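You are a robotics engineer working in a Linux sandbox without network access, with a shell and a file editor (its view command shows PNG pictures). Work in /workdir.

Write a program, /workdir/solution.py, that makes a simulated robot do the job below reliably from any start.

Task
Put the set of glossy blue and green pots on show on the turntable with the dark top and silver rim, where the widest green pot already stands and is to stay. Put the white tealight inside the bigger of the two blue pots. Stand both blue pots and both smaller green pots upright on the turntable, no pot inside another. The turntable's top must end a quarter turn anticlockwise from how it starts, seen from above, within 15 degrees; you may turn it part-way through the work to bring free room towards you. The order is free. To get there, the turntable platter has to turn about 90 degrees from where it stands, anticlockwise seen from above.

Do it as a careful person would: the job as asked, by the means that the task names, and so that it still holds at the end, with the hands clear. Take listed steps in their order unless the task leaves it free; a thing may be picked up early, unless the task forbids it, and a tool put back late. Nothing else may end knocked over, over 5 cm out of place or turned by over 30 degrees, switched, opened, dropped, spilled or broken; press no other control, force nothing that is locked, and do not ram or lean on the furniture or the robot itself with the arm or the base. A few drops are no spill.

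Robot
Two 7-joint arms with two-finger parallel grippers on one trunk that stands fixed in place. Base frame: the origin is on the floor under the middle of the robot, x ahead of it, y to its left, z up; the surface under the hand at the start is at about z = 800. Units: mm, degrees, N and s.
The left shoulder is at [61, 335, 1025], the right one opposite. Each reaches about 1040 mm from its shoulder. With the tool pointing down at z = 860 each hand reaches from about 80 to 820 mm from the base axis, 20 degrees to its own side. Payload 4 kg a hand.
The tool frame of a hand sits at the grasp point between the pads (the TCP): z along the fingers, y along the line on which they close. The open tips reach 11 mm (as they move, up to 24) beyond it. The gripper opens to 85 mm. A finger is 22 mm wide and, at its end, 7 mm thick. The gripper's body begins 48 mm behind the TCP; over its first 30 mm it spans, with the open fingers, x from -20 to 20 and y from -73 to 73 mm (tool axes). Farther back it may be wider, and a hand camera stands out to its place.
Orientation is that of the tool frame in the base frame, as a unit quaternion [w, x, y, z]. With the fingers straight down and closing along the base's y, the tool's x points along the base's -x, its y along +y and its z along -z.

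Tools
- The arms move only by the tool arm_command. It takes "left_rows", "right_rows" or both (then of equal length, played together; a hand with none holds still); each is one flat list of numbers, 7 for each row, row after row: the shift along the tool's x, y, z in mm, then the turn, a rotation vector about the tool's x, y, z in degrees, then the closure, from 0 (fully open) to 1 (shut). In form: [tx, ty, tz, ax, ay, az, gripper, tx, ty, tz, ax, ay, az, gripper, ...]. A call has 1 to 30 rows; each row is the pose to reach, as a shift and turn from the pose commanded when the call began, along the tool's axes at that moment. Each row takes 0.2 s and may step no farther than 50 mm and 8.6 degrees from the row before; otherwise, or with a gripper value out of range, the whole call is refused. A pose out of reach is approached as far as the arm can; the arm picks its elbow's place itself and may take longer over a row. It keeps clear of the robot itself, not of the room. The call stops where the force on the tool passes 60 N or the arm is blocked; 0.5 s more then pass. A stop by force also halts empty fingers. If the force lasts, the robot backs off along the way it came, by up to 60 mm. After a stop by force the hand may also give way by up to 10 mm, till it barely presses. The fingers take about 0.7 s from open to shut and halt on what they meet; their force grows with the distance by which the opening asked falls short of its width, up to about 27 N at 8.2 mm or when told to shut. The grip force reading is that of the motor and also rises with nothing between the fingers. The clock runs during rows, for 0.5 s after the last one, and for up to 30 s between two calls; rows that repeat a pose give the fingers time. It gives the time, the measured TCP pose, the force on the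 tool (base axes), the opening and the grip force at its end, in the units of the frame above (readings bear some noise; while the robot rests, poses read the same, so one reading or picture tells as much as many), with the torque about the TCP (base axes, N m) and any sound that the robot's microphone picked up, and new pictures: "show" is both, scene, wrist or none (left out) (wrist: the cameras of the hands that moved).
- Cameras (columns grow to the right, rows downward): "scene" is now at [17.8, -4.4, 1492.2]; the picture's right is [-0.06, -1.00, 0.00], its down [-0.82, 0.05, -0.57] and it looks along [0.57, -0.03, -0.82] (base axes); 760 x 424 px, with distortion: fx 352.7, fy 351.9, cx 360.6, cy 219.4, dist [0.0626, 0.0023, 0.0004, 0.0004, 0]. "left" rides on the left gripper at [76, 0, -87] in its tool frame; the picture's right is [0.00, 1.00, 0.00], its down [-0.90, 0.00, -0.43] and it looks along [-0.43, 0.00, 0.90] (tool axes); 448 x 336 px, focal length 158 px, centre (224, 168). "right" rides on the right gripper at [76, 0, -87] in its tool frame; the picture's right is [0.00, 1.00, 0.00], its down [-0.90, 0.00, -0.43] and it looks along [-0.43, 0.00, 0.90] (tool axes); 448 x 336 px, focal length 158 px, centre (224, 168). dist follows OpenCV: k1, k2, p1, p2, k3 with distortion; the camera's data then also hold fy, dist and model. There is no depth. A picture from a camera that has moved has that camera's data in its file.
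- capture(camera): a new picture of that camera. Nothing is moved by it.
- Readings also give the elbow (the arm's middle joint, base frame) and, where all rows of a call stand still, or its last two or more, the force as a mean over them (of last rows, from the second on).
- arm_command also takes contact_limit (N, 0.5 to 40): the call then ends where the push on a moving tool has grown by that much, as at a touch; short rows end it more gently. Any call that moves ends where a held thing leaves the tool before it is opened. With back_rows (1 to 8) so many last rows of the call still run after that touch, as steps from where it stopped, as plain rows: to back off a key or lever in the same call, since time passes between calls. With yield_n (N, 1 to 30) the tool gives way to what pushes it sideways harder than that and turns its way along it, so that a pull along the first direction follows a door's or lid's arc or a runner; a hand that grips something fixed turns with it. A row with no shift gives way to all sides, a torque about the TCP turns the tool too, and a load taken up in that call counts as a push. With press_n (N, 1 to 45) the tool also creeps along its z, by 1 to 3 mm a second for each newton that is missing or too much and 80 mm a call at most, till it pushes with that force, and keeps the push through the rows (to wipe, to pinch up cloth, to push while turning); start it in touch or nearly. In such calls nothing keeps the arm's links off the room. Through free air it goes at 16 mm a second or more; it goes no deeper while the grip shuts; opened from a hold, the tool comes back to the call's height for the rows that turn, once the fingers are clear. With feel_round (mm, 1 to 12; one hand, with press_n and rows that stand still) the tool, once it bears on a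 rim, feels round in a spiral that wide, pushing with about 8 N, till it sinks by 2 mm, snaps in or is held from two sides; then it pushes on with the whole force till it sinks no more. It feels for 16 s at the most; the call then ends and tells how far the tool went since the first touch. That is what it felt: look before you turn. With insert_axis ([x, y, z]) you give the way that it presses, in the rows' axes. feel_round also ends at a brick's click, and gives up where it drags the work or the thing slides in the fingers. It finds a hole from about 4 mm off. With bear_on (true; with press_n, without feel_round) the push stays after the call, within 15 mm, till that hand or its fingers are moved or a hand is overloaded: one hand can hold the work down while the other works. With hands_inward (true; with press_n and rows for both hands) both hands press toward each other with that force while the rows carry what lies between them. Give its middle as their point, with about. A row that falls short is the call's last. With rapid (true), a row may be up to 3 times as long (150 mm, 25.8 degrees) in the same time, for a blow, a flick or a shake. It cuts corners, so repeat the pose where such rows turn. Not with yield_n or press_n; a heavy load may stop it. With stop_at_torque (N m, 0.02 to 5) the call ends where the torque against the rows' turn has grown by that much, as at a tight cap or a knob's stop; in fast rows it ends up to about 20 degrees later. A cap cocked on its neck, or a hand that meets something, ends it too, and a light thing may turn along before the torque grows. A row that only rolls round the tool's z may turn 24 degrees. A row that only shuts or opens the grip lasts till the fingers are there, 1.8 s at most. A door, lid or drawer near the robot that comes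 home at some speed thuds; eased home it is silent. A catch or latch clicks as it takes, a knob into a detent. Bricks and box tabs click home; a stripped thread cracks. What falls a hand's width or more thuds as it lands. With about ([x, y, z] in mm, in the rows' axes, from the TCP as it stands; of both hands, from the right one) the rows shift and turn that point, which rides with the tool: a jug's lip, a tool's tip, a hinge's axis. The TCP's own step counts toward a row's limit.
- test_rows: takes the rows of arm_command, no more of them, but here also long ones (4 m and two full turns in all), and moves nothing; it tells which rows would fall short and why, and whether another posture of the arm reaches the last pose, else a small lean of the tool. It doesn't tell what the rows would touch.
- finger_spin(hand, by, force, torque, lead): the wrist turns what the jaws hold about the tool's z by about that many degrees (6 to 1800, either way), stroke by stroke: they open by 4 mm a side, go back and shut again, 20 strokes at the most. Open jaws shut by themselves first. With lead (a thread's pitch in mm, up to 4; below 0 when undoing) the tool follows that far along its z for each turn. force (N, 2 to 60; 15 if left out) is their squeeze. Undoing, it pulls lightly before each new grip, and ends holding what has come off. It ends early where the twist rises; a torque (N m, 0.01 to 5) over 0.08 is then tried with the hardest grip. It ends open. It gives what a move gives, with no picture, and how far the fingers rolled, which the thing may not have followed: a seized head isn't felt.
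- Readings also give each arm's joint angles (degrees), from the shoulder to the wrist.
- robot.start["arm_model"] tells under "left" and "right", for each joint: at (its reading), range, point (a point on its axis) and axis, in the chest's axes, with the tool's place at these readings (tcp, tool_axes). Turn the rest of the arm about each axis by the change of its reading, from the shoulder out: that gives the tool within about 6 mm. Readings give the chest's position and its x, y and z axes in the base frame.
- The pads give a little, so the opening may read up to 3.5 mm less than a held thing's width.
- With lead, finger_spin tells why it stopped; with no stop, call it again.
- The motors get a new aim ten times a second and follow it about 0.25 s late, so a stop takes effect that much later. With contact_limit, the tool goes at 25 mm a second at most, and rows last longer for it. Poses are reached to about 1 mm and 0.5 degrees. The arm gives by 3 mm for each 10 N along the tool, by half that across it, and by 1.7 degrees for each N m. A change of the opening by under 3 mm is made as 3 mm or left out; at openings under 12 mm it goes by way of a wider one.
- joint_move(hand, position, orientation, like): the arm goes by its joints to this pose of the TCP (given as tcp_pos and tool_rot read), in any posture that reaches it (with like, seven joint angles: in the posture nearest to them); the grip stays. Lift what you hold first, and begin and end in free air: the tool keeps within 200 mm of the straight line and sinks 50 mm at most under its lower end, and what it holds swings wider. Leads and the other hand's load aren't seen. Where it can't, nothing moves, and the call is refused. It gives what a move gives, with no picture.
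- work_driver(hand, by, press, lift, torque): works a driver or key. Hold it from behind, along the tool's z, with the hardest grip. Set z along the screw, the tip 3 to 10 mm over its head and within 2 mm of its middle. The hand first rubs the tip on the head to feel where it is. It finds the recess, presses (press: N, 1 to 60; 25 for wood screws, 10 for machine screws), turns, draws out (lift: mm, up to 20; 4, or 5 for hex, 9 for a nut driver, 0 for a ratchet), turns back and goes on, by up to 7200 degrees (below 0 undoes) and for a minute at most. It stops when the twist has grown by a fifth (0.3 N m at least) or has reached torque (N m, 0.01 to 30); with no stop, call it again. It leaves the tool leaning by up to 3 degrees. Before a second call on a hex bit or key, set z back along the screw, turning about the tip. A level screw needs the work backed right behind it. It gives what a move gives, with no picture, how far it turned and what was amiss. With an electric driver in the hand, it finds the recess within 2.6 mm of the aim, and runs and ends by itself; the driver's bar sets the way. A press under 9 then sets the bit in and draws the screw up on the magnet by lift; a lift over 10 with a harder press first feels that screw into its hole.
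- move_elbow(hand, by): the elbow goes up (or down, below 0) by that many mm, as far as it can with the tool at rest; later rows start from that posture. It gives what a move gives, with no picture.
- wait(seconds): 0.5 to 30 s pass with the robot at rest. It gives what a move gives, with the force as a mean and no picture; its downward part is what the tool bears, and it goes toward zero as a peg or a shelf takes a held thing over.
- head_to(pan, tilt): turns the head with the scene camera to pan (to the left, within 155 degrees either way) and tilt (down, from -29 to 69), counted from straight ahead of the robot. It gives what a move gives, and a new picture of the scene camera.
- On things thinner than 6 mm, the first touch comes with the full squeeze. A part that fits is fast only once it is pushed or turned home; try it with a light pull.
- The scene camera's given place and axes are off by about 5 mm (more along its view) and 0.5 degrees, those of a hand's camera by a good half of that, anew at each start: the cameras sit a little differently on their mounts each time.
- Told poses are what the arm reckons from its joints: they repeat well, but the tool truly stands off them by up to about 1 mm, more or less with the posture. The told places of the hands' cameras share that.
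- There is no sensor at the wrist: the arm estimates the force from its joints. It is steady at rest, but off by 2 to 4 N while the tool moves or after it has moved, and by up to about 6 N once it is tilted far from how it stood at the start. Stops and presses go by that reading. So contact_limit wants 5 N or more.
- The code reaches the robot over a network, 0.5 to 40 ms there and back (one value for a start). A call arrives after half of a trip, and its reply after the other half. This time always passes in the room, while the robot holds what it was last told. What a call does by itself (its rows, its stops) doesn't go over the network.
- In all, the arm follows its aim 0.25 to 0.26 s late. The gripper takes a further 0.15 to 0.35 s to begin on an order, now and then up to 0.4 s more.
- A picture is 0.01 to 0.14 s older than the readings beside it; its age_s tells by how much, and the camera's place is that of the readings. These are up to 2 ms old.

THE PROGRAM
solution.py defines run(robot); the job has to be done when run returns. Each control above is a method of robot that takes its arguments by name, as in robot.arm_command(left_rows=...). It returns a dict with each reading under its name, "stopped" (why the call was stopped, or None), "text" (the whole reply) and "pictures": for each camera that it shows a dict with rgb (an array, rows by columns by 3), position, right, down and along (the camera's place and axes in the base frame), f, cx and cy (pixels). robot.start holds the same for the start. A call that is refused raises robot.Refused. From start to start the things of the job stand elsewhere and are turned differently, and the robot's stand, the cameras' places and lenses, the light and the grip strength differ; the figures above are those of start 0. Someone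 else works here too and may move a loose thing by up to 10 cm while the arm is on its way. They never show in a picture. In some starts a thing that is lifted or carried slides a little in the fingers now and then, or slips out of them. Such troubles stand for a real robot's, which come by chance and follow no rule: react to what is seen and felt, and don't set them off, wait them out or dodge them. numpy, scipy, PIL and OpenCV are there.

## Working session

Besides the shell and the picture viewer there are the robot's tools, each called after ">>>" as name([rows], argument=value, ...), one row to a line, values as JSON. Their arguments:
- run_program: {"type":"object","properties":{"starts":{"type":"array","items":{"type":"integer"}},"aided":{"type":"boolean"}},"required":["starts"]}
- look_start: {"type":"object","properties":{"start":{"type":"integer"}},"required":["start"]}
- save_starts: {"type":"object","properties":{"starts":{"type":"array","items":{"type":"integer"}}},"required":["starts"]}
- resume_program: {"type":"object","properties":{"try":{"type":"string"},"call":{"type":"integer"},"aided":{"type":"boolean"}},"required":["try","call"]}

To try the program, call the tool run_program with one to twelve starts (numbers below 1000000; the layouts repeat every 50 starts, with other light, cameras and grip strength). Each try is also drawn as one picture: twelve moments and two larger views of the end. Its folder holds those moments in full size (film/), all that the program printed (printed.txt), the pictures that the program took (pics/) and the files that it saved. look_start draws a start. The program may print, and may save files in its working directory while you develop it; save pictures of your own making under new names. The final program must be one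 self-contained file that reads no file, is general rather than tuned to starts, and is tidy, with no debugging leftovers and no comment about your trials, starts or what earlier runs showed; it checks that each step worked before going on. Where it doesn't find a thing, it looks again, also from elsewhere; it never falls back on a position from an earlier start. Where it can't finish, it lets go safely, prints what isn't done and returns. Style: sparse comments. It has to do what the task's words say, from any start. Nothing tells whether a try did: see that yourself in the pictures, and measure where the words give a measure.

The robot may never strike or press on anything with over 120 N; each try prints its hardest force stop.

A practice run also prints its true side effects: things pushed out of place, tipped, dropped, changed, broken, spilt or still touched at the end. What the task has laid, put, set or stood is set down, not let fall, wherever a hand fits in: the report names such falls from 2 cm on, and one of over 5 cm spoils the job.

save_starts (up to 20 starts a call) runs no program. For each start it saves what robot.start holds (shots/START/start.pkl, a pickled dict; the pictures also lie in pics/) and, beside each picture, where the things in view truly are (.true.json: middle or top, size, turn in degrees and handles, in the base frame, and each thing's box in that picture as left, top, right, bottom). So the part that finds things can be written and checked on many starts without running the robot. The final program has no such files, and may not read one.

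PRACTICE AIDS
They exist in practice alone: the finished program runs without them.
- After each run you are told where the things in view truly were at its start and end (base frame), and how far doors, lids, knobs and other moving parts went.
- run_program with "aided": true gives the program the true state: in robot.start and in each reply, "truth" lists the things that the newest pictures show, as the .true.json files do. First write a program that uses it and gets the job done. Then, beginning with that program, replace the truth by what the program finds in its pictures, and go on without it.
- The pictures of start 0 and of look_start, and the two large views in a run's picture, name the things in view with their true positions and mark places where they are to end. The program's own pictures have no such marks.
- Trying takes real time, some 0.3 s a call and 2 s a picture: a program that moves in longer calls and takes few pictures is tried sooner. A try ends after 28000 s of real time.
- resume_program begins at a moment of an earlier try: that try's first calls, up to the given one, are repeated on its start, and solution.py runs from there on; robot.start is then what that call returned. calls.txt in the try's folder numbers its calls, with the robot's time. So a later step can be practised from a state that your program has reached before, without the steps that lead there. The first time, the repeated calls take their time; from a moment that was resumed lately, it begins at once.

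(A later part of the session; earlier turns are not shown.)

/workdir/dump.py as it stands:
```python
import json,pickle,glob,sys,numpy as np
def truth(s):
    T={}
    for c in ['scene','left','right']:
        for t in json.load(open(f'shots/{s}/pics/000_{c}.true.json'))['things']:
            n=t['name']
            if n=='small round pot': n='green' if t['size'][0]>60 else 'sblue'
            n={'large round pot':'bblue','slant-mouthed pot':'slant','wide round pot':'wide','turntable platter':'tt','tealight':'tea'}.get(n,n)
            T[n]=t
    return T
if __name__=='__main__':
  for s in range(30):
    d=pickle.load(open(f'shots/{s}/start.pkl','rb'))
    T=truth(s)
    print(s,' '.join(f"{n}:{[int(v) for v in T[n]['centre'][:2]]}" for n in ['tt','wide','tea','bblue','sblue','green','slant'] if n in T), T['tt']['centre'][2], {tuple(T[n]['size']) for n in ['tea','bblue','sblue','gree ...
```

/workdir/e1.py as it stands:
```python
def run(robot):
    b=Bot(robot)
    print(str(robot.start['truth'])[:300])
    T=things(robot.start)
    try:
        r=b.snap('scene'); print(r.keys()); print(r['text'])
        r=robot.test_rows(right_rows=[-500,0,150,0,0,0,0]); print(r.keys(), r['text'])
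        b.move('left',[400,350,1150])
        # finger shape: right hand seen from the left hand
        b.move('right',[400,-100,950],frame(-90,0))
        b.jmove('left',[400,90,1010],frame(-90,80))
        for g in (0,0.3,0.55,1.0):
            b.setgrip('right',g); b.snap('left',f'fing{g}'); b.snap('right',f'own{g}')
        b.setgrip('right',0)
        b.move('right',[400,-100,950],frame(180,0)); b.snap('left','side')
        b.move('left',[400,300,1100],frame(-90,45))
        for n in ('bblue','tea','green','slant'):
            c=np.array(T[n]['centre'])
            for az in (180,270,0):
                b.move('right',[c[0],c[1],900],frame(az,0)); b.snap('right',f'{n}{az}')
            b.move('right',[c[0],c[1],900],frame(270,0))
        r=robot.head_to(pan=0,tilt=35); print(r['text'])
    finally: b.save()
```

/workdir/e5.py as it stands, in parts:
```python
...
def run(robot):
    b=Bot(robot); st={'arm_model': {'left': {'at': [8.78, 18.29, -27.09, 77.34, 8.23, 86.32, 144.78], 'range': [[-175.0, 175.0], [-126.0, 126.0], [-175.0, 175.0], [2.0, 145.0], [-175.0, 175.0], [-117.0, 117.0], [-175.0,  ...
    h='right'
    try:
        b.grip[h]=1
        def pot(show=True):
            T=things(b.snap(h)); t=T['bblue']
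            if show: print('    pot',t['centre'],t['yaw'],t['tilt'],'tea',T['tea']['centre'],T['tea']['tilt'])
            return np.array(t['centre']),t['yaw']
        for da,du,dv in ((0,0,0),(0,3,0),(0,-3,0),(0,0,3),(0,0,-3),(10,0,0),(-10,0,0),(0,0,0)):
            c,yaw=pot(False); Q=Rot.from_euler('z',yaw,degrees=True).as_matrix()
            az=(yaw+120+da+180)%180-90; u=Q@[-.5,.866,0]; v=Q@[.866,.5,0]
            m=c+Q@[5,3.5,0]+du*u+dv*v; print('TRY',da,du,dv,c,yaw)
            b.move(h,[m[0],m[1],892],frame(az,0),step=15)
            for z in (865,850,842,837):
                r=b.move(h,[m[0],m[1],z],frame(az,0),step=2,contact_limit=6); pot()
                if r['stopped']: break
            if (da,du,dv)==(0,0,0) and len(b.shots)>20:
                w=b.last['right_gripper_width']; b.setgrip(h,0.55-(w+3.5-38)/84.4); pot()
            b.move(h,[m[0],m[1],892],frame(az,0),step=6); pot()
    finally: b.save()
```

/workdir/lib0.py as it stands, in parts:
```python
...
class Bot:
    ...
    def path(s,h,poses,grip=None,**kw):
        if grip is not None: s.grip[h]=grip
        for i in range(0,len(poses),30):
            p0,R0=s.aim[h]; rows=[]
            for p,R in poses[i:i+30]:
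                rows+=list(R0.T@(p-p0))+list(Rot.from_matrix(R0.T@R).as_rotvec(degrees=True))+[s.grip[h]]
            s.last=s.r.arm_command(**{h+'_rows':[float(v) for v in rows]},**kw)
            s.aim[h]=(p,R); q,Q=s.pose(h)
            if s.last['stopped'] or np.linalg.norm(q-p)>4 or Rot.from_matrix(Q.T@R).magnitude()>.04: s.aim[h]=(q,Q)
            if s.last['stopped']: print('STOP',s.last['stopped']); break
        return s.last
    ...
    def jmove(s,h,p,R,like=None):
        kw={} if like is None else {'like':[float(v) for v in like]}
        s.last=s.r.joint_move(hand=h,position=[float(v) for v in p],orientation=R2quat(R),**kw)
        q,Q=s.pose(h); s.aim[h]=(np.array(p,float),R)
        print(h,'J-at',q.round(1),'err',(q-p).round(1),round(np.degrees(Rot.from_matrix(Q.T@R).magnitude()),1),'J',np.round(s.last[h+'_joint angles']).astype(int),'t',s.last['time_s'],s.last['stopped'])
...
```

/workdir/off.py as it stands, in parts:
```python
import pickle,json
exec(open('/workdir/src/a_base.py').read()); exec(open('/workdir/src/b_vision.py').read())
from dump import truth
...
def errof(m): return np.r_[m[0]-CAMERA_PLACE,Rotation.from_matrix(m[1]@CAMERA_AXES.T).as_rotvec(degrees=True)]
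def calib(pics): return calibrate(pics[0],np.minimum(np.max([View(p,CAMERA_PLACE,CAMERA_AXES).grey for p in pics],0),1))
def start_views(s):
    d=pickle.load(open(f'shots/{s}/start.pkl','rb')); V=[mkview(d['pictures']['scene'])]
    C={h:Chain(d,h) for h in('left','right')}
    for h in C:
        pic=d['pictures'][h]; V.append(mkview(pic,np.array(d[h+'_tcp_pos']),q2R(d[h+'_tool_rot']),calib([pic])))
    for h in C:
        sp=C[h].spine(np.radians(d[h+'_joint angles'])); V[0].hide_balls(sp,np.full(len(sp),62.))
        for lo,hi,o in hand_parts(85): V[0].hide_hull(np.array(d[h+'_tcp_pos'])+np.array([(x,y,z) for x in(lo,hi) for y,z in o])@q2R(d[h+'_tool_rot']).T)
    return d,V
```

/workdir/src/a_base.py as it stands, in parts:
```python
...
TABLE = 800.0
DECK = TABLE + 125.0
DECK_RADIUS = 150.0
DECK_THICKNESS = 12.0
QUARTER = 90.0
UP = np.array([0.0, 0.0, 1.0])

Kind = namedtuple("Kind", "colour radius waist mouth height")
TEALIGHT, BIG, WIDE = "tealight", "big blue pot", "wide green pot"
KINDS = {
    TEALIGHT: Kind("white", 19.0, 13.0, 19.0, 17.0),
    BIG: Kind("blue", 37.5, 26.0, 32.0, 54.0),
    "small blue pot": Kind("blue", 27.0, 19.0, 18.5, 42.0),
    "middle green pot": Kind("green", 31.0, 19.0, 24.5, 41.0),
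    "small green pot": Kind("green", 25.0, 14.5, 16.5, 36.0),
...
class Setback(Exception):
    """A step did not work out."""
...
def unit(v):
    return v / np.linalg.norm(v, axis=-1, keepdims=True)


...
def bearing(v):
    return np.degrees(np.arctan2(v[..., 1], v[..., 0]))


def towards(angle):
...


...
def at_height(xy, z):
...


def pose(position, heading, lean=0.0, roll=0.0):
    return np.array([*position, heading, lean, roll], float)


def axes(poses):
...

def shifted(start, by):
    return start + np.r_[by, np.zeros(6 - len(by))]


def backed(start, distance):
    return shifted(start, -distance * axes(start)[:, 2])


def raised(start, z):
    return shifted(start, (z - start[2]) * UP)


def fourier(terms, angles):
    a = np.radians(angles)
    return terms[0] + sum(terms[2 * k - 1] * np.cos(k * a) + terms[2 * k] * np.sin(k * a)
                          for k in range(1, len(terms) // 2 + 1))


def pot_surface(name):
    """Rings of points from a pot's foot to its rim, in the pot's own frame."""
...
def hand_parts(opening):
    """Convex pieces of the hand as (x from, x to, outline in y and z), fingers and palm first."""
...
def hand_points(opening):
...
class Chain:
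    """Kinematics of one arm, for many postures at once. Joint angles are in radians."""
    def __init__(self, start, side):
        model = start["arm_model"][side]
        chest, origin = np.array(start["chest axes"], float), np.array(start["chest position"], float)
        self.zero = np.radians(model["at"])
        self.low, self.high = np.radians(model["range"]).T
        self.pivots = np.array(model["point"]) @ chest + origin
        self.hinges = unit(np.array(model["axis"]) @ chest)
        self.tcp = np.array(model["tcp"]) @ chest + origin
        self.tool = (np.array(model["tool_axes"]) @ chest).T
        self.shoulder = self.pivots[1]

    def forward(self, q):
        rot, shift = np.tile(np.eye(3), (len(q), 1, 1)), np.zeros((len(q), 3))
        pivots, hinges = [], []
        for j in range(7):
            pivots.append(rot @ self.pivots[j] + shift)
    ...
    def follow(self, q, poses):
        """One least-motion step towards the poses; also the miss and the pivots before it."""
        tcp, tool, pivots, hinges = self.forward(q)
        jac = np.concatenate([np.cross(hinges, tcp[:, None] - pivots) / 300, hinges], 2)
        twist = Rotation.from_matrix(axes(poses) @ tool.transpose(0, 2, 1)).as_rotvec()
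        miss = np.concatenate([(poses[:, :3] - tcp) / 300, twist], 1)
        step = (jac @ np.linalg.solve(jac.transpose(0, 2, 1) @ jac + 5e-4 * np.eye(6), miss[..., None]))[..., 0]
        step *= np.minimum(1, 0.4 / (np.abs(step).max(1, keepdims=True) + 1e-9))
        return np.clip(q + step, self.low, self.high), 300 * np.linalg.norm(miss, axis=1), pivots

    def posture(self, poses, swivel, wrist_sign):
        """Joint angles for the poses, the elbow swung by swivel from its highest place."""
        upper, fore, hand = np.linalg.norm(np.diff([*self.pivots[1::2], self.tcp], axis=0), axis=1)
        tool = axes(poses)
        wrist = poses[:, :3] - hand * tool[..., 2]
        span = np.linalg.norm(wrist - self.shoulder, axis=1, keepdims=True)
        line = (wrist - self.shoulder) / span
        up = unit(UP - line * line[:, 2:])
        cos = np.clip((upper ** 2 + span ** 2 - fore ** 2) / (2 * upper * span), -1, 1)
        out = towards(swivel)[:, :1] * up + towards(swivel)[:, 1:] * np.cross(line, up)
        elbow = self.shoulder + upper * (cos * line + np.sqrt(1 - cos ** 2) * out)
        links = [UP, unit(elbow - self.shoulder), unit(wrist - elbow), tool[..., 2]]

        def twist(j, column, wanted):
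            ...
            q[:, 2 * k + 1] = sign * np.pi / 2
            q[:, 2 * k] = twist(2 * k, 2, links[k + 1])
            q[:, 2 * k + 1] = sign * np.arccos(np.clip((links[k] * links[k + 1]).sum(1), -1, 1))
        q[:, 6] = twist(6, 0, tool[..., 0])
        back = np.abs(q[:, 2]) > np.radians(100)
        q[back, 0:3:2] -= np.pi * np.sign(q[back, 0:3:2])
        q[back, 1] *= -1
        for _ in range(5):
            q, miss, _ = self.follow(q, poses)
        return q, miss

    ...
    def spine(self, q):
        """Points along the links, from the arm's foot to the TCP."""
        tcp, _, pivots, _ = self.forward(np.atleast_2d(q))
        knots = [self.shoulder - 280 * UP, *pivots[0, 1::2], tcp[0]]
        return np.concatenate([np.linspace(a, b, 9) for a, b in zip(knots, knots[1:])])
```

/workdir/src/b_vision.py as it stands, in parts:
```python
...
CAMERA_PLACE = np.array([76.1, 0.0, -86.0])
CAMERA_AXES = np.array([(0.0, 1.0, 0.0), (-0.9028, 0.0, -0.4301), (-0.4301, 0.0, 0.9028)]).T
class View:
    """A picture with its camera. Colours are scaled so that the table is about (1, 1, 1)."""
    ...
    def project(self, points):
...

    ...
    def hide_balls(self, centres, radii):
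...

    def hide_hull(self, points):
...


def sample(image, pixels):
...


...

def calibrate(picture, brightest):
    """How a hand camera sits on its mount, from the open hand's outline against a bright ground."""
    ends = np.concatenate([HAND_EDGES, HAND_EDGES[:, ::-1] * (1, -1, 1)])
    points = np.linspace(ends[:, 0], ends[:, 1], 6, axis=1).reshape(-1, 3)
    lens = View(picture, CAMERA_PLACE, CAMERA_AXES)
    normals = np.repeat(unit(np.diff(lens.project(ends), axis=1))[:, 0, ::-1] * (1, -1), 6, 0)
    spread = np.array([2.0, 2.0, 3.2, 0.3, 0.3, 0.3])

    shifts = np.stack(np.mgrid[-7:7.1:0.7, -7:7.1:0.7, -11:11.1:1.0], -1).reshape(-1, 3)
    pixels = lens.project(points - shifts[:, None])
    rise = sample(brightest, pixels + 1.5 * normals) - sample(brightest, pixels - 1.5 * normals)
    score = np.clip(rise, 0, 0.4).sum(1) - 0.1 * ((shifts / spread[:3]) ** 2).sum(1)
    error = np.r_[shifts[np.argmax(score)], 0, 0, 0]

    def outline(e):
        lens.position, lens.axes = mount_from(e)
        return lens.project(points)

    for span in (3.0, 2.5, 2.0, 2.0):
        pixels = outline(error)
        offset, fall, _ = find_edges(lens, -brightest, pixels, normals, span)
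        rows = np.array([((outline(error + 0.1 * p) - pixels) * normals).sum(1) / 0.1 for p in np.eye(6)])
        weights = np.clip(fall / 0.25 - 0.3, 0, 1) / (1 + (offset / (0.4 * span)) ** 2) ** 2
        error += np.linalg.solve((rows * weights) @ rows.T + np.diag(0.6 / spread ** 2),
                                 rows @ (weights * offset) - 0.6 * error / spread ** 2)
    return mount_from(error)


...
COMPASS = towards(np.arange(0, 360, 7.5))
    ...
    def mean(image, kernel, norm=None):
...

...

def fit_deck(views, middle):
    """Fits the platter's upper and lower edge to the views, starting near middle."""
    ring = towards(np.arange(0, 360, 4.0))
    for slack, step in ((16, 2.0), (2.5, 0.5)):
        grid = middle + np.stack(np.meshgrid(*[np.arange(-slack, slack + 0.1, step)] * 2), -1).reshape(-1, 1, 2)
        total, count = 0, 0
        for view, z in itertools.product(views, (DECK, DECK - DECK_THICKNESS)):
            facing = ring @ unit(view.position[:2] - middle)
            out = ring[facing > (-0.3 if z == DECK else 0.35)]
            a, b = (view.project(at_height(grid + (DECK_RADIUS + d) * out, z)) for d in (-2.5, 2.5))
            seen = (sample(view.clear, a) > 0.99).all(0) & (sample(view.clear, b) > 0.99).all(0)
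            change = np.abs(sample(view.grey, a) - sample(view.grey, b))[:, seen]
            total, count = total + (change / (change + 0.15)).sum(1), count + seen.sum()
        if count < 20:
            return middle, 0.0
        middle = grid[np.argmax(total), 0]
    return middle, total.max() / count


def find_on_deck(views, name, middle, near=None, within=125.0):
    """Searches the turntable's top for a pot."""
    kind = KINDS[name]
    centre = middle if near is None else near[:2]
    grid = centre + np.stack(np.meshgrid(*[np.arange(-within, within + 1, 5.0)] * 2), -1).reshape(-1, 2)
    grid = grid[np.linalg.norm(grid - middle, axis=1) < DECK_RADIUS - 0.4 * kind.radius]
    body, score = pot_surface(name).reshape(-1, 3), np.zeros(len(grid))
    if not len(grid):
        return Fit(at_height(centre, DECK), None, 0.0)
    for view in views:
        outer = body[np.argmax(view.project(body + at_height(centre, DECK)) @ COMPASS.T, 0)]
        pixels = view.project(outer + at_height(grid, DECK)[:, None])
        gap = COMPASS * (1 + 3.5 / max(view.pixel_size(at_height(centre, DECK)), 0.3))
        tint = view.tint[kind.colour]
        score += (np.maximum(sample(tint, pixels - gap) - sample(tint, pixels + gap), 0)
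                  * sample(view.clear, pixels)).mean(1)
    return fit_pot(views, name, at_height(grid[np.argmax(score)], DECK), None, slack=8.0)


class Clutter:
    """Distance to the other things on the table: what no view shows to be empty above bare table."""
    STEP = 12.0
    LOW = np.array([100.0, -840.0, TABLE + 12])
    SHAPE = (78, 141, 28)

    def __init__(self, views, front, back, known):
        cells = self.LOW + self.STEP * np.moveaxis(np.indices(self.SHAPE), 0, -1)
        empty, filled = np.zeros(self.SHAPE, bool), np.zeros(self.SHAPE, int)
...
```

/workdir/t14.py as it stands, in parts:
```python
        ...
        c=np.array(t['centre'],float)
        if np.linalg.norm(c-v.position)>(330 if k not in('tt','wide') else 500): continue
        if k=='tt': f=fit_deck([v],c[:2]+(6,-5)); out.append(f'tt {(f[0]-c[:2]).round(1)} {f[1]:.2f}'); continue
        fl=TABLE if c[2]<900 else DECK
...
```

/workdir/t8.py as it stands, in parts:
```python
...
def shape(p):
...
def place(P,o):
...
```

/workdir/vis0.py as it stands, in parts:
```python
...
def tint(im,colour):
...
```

View /workdir/v/s.png

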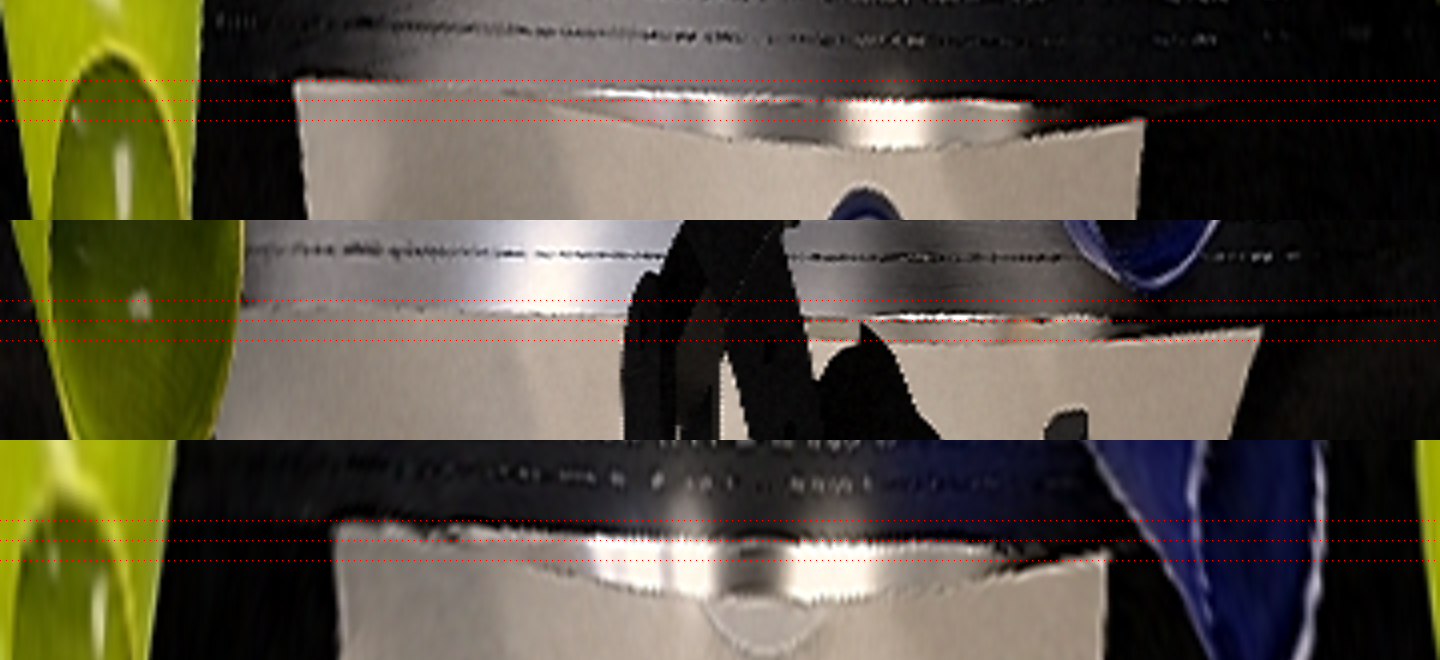

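```bash
cd /workdir; sed -i 's/^DECK_RADIUS = 150.0/DECK_RADIUS = 144.5/; s/^DECK_THICKNESS = 12.0/DECK_THICKNESS = 11.0/' src/a_base.py
python3 - <<'E'
s=open('/workdir/src/b_vision.py').read()
s=s.replace("for slack, step in ((16, 2.0), (2.5, 0.5)):","for slack, step in ((30, 2.0), (2.5, 0.5)):")
a=s.index('class Clutter:')
s=s[:a]+'''def is_upright(view, name, place):
    """Whether the pot's dark mouth is where it would be on top; None if that is out of sight."""
    kind = KINDS[name]
    mouth = view.project(at_height(place[:2] + np.concatenate([r * kind.mouth * COMPASS for r in (0.25, 0.5)]),
                                   place[2] + kind.height - 4))
    body = view.project(pot_surface(name).reshape(-1, 3) + place)
    body = body.mean(0) + 0.9 * (body - body.mean(0))
    mouth, body = (p[sample(view.clear, p) > 0.99] for p in (mouth, body))
    if len(mouth) < 50:
        return None
    glaze = view.rgb[..., 1 if kind.colour == "green" else 2]
    return np.percentile(sample(glaze, mouth), 70) / np.percentile(sample(glaze, body), 75)


# --------------------------------------------------------------- obstacles

CELL = 12.0
CELLS = np.array([100.0, -840.0, TABLE + CELL]) + CELL * np.moveaxis(np.indices((84, 141, 28)), 0, -1)
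Ring = namedtuple("Ring", "middle inner outer bottom top")


def ring_distance(ring):
    across = np.linalg.norm(CELLS[..., :1, :2] - ring.middle[:2], axis=-1)
    gaps = (np.maximum(across - ring.outer, ring.inner - across if ring.inner else -np.inf),
            np.maximum(CELLS[0, 0, :, 2] - ring.top, ring.bottom - CELLS[0, 0, :, 2]))
    return np.hypot(*(np.maximum(g, 0) for g in gaps)) + np.minimum(np.maximum(*gaps), 0)


def clutter_distance(views, front, back, known):
    """Distance to the other things on the table: what no view shows to be empty above bare table."""
    empty, filled = np.zeros(CELLS.shape[:3], bool), np.zeros(CELLS.shape[:3], int)
    for view in views:
        spread = view.rgb.max(2) - view.rgb.min(2)
        bare = cv2.erode(((spread < 0.17 * view.grey) & (view.grey > 0.42)).astype(np.float32), np.ones((2, 2)))
        pixels = view.project(CELLS)
        drop = (view.position[2] - TABLE) / np.maximum(view.position[2] - CELLS[..., 2], 1)
        foot = view.position[0] + (CELLS[..., 0] - view.position[0]) * drop
        seen, is_bare = sample(view.clear, pixels) > 0.99, sample(bare, pixels) > 0.5
        empty |= seen & is_bare
        filled += seen & ~is_bare & (foot > front) & (foot < back)
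    solid = (filled >= 2) & ~empty
    for ring in known:
        solid &= ring_distance(ring._replace(top=ring.top + 40)) > 25
    labels, _ = ndimage.label(solid, np.ones((3, 3, 3)))
    solid = np.isin(labels, labels[..., :2][solid[..., :2]])
    return np.minimum(ndimage.distance_transform_edt(~solid) * CELL, 200)


def distance_at(field, points):
    index = np.moveaxis((points - CELLS[0, 0, 0]) / CELL, -1, 0)
    above = np.maximum(points[..., 2] - CELLS[0, 0, -1, 2], 0)
    return ndimage.map_coordinates(field, index, order=1, mode="nearest") + above
'''
open('/workdir/src/b_vision.py','w').write(s)
E
python3 t14.py | grep -o "^008 1[3-9]\|tt \[[^|]*" | tail -16 | paste -s
cat > src/c_motion.py <<'E'


# ------------------------------------------------------------------ motion

OPEN = 85.2
SAFE_HEIGHT = DECK + 160.0
TOUCH = 6.0
Plan = namedtuple("Plan", "score hand joints route")


def interpolate(waypoints, stride, swing=6.5):
    """The poses between waypoints, the first one left out; also for many routes at once."""
    stops, legs = np.moveaxis(waypoints, -2, 0), []
    for a, b in zip(stops, stops[1:]):
        steps = max(np.linalg.norm((b - a)[..., :3], axis=-1).max() / stride,
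                    np.abs(b - a)[..., 3:].sum(-1).max() / swing)
        legs.append(np.linspace(a, b, int(steps) + 2, axis=-2)[..., 1:, :])
    return np.concatenate(legs, -2)


class Body:
    """The robot with its newest readings."""

    def __init__(self, robot):
        self.robot, self.readings = robot, dict(robot.start)
        self.hands = [Hand(self, side) for side in ("left", "right")]

    def call(self, control, **arguments):
        try:
            reply = getattr(self.robot, control)(**arguments)
        except self.robot.Refused as refusal:
            raise Setback(f"{control} was refused: {refusal}") from refusal
        self.readings.update(reply)
        return reply

    def other(self, hand):
        return self.hands[hand is self.hands[0]]

    def overview(self, picture=None):
        picture = picture or self.call("capture", camera="scene")["pictures"]["scene"]
        view = View(picture, picture["position"], np.array([picture[k] for k in ("right", "down", "along")]).T)
        for hand in self.hands:
            view.hide_balls(hand.spine, 62.0)
            hand.hide_from(view, hand_parts(hand.opening))
        return view


class Hand:
    """One arm with its gripper and camera."""

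    def __init__(self, body, side):
        self.body, self.side = body, side
        self.chain = Chain(body.readings, side)
        self.pose, self.closure = None, 0.0
        self.brightest, self.mount = 0.0, (CAMERA_PLACE, CAMERA_AXES)

    def reading(self, name):
        return np.array(self.body.readings[f"{self.side}_{name}"], float)

    @property
    def position(self):
        return self.reading("tcp_pos")

    @property
    def tool(self):
        return Rotation.from_quat(np.roll(self.reading("tool_rot"), -1)).as_matrix()

    @property
    def opening(self):
        return float(self.reading("gripper_width"))

    @property
    def joints(self):
        return np.radians(self.reading("joint angles"))

    @property
    def spine(self):
        return self.chain.spine(self.joints)[0]

    def outward(self, place):
        return bearing(place[..., :2] - self.chain.shoulder[:2])

    def overhead(self, poses):
        """Poses at a safe height above these, drawn in towards the shoulder where they are far."""
        high = raised(poses, np.maximum(poses[..., 2], SAFE_HEIGHT))
        offset = self.chain.wrist(high) - self.chain.shoulder
        allowed = np.sqrt(np.maximum(660 ** 2 - offset[..., 2:] ** 2, 0))
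        excess = np.maximum(np.linalg.norm(offset[..., :2], axis=-1, keepdims=True) - allowed, 0)
        return shifted(high, -excess * unit(offset[..., :2]))

    def hide_from(self, view, parts):
        for low, high, outline in parts:
            view.hide_hull(self.position + np.array([(x, y, z) for x in (low, high) for y, z in outline]) @ self.tool.T)

    def look(self, picture=None):
        picture = picture or self.body.call("capture", camera=self.side)["pictures"][self.side]
        view = View(picture, CAMERA_PLACE, CAMERA_AXES)
        if self.opening > OPEN - 0.7:
            self.brightest = np.maximum(self.brightest, np.minimum(view.grey, 1))
            self.mount = calibrate(view, self.brightest)
        view.position, view.axes = self.position + self.tool @ self.mount[0], self.tool @ self.mount[1]
        self.hide_from(view, hand_parts(self.opening)[:5])
        view.hide_balls(self.body.other(self).spine, 70.0)
        return view

    def rows(self, poses):
        shifts = (poses[:, :3] - self.position) @ self.tool
        turns = Rotation.from_matrix(self.tool.T @ axes(poses)).as_rotvec(degrees=True)
        return {f"{self.side}_rows": np.c_[shifts, turns, np.full(len(poses), self.closure)].ravel().tolist()}

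    def misses(self, poses):
        """How far the hand is from each pose, a degree counting as 2 mm."""
        turn = Rotation.from_matrix(self.tool.T @ axes(poses)).magnitude()
        return np.linalg.norm(poses[..., :3] - self.position, axis=-1) + 2 * np.degrees(turn)

    def can_follow(self, waypoints):
        path = interpolate(np.array([self.pose, *waypoints]), 2000, 45)
        reply = self.body.call("test_rows", **self.rows(path))
        return not any("fall short" in key and value for key, value in reply.items())

    def swing(self, target, joints):
        quaternion = np.roll(Rotation.from_matrix(axes(target)).as_quat(), 1)
        self.pose = None
        reply = self.body.call("joint_move", hand=self.side, position=target[:3].tolist(),
                               orientation=quaternion.tolist(), like=np.degrees(joints).tolist())
        if reply["stopped"] or self.misses(target) > 15:
            raise Setback(f"the {self.side} arm did not get to its place")
        self.pose = target

    def follow(self, waypoints, stride, **options):
        """Moves through the waypoints; tells why it stopped early, if it did."""
        path = interpolate(np.array([self.pose, *waypoints]), stride)
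        for part in np.array_split(path, (len(path) + 29) // 30):
            stopped = self.body.call("arm_command", **self.rows(part), **options)["stopped"]
            self.pose = part[-1]
            if stopped or self.misses(part[-1]) > 10:
                self.pose = np.r_[self.position, part[np.argmin(self.misses(part)), 3:]]
                return stopped or "the arm fell short"
        return None

    def move(self, *waypoints, stride=40.0, **options):
        stopped = self.follow(waypoints, stride, **options)
        if stopped:
            raise Setback(stopped)

    def feel_down(self, z):
        """Lowers the hand gently until it meets something or is at z; tells whether it met something."""
        return self.follow([raised(self.pose, z)], 1.8, contact_limit=TOUCH) is not None

    def grip(self, opening):
        self.closure = float(np.clip(1 - opening / OPEN, 0, 1))
        self.body.call("arm_command", **{f"{self.side}_rows": [0.0] * 6 + [self.closure]})

    def holds(self, name):
        return self.closure == 1 and -9 < self.opening - 2 * KINDS[name].radius < 7

    def plans(self, routes, field, load=None):
        """Postures for the best of the routes. load is (waypoint of the grasp, radius of the thing)."""
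        chain = self.chain
        span = np.linalg.norm(chain.wrist(routes) - chain.shoulder, axis=-1)
        routes = routes[((span > 255) & (span < 722)).all(1)][:2500]
        if not len(routes):
            return []
        rough = self.room(routes[:, 1:], field, None, 5) if routes.shape[1] > 1 else np.zeros(len(routes))
        routes = np.repeat(routes[np.argsort(-np.minimum(rough, 25), kind="stable")[:500]], 4, 0)
        swivel = RANDOM.uniform(-70, 70, len(routes))
        first, miss = chain.posture(routes[:, 0], swivel, np.resize([1, 1, 1, -1], len(routes)))
        usable = (miss < 2) & (chain.margin(first) > 5)
        routes, first = routes[usable], first[usable]
        if not len(routes):
            return []
        ease = self.ease(routes, first, field)
        effort = (0.02 * np.abs(np.diff(routes[..., 3], axis=1)).sum(1)
                  + 0.004 * np.linalg.norm(np.diff(routes[..., :3], axis=1), axis=2).sum(1)
                  + 0.3 * np.abs(first - self.joints).sum(1))
        best = [k for k in np.argsort(effort - ease)[:120] if ease[k] > -np.inf]
        if not best:
            return []
        room = self.room(routes[best], field, load, 1)
        return [Plan(min(gap, 25) + ease[k] - effort[k], self, first[k], routes[k])
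                for k, gap in zip(best, room) if gap > 3]

    def room(self, routes, field, load, thinning):
        """The least distance that the hand and its load keep from other things along each route."""
        grasp, radius = load or (routes.shape[1], None)
        stretches = [(routes[:, :grasp + 1], hand_points(OPEN))]
        if load:
            stretches.append((routes[:, grasp:], hand_points(min(2 * radius + 12, OPEN))))
        least = np.inf
        for stops, points in stretches:
            path = interpolate(stops, 35, 14) if thinning == 1 and stops.shape[1] > 1 else stops
            places = path[..., None, :3] + points[::thinning] @ np.swapaxes(axes(path), -1, -2)
            least = np.minimum(least, distance_at(field, places).min((1, 2)))
        if load:
            least = np.minimum(least, distance_at(field, path[..., :3]).min(1) - radius + 15)
        return least

    def ease(self, routes, joints, field):
        """Plays the routes through: how well the arm keeps off its limits, the robot and the table."""
        chain, other = self.chain, self.body.other(self).spine[::2]
        path = interpolate(routes, 55, 12) if routes.shape[1] > 1 else routes
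        margin = elbow = gap = np.full(len(routes), np.inf)
        for step in range(path.shape[1]):
            joints, miss = chain.follow(joints, path[:, step])
            margin = np.minimum(margin, np.where(miss < 130, chain.margin(joints), 0))
            if step % 3 == 0 or step == path.shape[1] - 1:
                spine = chain.spine(joints)
                arm, hand = spine[:, 12::2], spine[:, 26::2]
                elbow = np.minimum(elbow, spine[:, 17, 2])
                gap = np.min([gap, np.linalg.norm(arm[..., :2], axis=-1).min(1) - 140,
                              np.linalg.norm(arm[:, :, None] - other, axis=-1).min((1, 2)) - 130,
                              np.linalg.norm(hand[:, :, None] - spine[:, None, 4:13:2], axis=-1).min((1, 2)) - 125,
                              distance_at(field, spine[:, 14:28]).min(1) - 55], 0)
        score = 0.6 * np.minimum(margin, 25) + 0.05 * np.minimum(elbow - 1250, 0) + 0.2 * np.minimum(gap, 60)
        return np.where((margin > 4) & (elbow > 1000) & (gap > 0), score, -np.inf)
E
python3 - <<'E'
s=open('/workdir/src/a_base.py').read()
s=s.replace('''UP = np.array([0.0, 0.0, 1.0])
''','''UP = np.array([0.0, 0.0, 1.0])
RANDOM = np.random.default_rng(0)
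''')
s=s.replace('''    return np.array([*position, heading, lean, roll], float)
''','''    return np.stack(np.broadcast_arrays(*np.moveaxis(np.asarray(position, float), -1, 0), heading, lean, roll), -1)
''')
a=s.index('def shifted'); b=s.index('def fourier')
s=s[:a]+'''def shifted(start, by):
    out = np.array(start, float)
    out[..., :np.shape(by)[-1]] += by
    return out


def backed(start, distance):
    return shifted(start, -distance * axes(start)[..., 2])


def raised(start, z):
    return shifted(start, (z - start[..., 2])[..., None] * UP)


'''+s[b:]
s=s.replace('''        self.shoulder = self.pivots[1]
''','''        self.shoulder = self.pivots[1]
        self.lengths = np.linalg.norm(np.diff([*self.pivots[1::2], self.tcp], axis=0), axis=1)

    def wrist(self, poses):
        return backed(poses, self.lengths[2])[..., :3]
''')
s=s.replace('''        upper, fore, hand = np.linalg.norm(np.diff([*self.pivots[1::2], self.tcp], axis=0), axis=1)
        tool = axes(poses)
        wrist = poses[:, :3] - hand * tool[..., 2]
''','''        upper, fore, _ = self.lengths
        tool, wrist = axes(poses), self.wrist(poses)
''')
s=s.replace('"""One least-motion step towards the poses; also the miss and the pivots before it."""','"""One least-motion step towards the poses, and the miss before it."""')
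s=s.replace(", 300 * np.linalg.norm(miss, axis=1), pivots",", 300 * np.linalg.norm(miss, axis=1)")
s=s.replace("q, miss, _ = self.follow(q, poses)","q, miss = self.follow(q, poses)")
s=s.replace('''        knots = [self.shoulder - 280 * UP, *pivots[0, 1::2], tcp[0]]
        return np.concatenate([np.linspace(a, b, 9) for a, b in zip(knots, knots[1:])])''','''        knots = [pivots[:, 1] - 280 * UP, pivots[:, 1], pivots[:, 3], pivots[:, 5], tcp]
        return np.concatenate([np.linspace(a, b, 9, axis=1) for a, b in zip(knots, knots[1:])], 1)''')
open('/workdir/src/a_base.py','w').write(s)
s=open('/workdir/src/b_vision.py').read()
s=s.replace("def calibrate(picture, brightest):","def calibrate(lens, brightest):").replace("    lens = View(picture, CAMERA_PLACE, CAMERA_AXES)\n","")
open('/workdir/src/b_vision.py','w').write(s)
s=open('/workdir/off.py').read()
s=s.replace("calibrate(pics[0],","calibrate(View(pics[0],CAMERA_PLACE,CAMERA_AXES),").replace("_joint angles'])); V","_joint angles']))[0]; V")
open('/workdir/off.py','w').write(s)
E
```

```text
tt [ 6. -5.] 0.00 	008 13	tt [-6. -9.] 0.45 	008 14	tt [ 1.5 -7.5] 0.43 	008 15	tt [ -1.5 -12.5] 0.33 	008 16	tt [-8.  11.5] 0.34 	008 17	tt [-6.5 -8.5] 0.44 	008 18	tt [ 2. -2.] 0.60 	008 19	tt [-11.   3.] 0.40 	tt [-22. -18.] 0.31 
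```

```bash
cd /workdir; python3 - <<'E'
s=open('/workdir/src/b_vision.py').read()
a=s.index('def fit_deck'); b=s.index('def find_on_deck')
s=s[:a]+'''def fit_deck(view, middle):
    """Fits the edge of the platter's top, which is darker or bluer than its rim and the table."""
    ring = towards(np.arange(0, 360, 4.0))
    shade = np.log(view.grey + 0.15) + 4 * (view.rgb[..., 0] - view.rgb[..., 2]) / (view.grey + 0.4)
    usable = view.clear * (np.maximum(*view.tint.values()) < 0.5)
    for slack, step in ((36, 2.0), (2.5, 0.5)):
        grid = middle + np.stack(np.meshgrid(*[np.arange(-slack, slack + 0.1, step)] * 2), -1).reshape(-1, 1, 2)
        pixels = view.project(at_height(grid + (DECK_RADIUS + np.reshape((-8, -2.5, 2.5, 6), (4, 1, 1, 1))) * ring, DECK))
        deep, inside, outside, beyond = sample(shade, pixels)
        rise = np.maximum(np.minimum(outside, beyond) - np.maximum(inside, deep), 0)
        score = (rise / (rise + 0.3) * (sample(usable, pixels[1:3]) > 0.99).all(0)).mean(1)
        middle = grid[np.argmax(score), 0]
    return middle, score.max()


'''+s[b:]
open('/workdir/src/b_vision.py','w').write(s)
E
sed -i 's/fit_deck(\[v\],/fit_deck(v,/' t14.py; python3 t14.py | grep -o "^008 1[3-9]\|tt \[[^|]*" | tail -15 | paste -s
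```

```text
008 13	tt [ 2.5 -4. ] 0.34 	008 14	tt [ 1.5 -1.5] 0.16 	008 15	tt [ 1.  -3.5] 0.13 	008 16	tt [ 1.5 -0.5] 0.16 	008 17	tt [ 2.5 -1. ] 0.29 	008 18	tt [-1.  -4.5] 0.37 	008 19	tt [-26.5  31. ] 0.07 	tt [23.5 10.5] 0.07 
```

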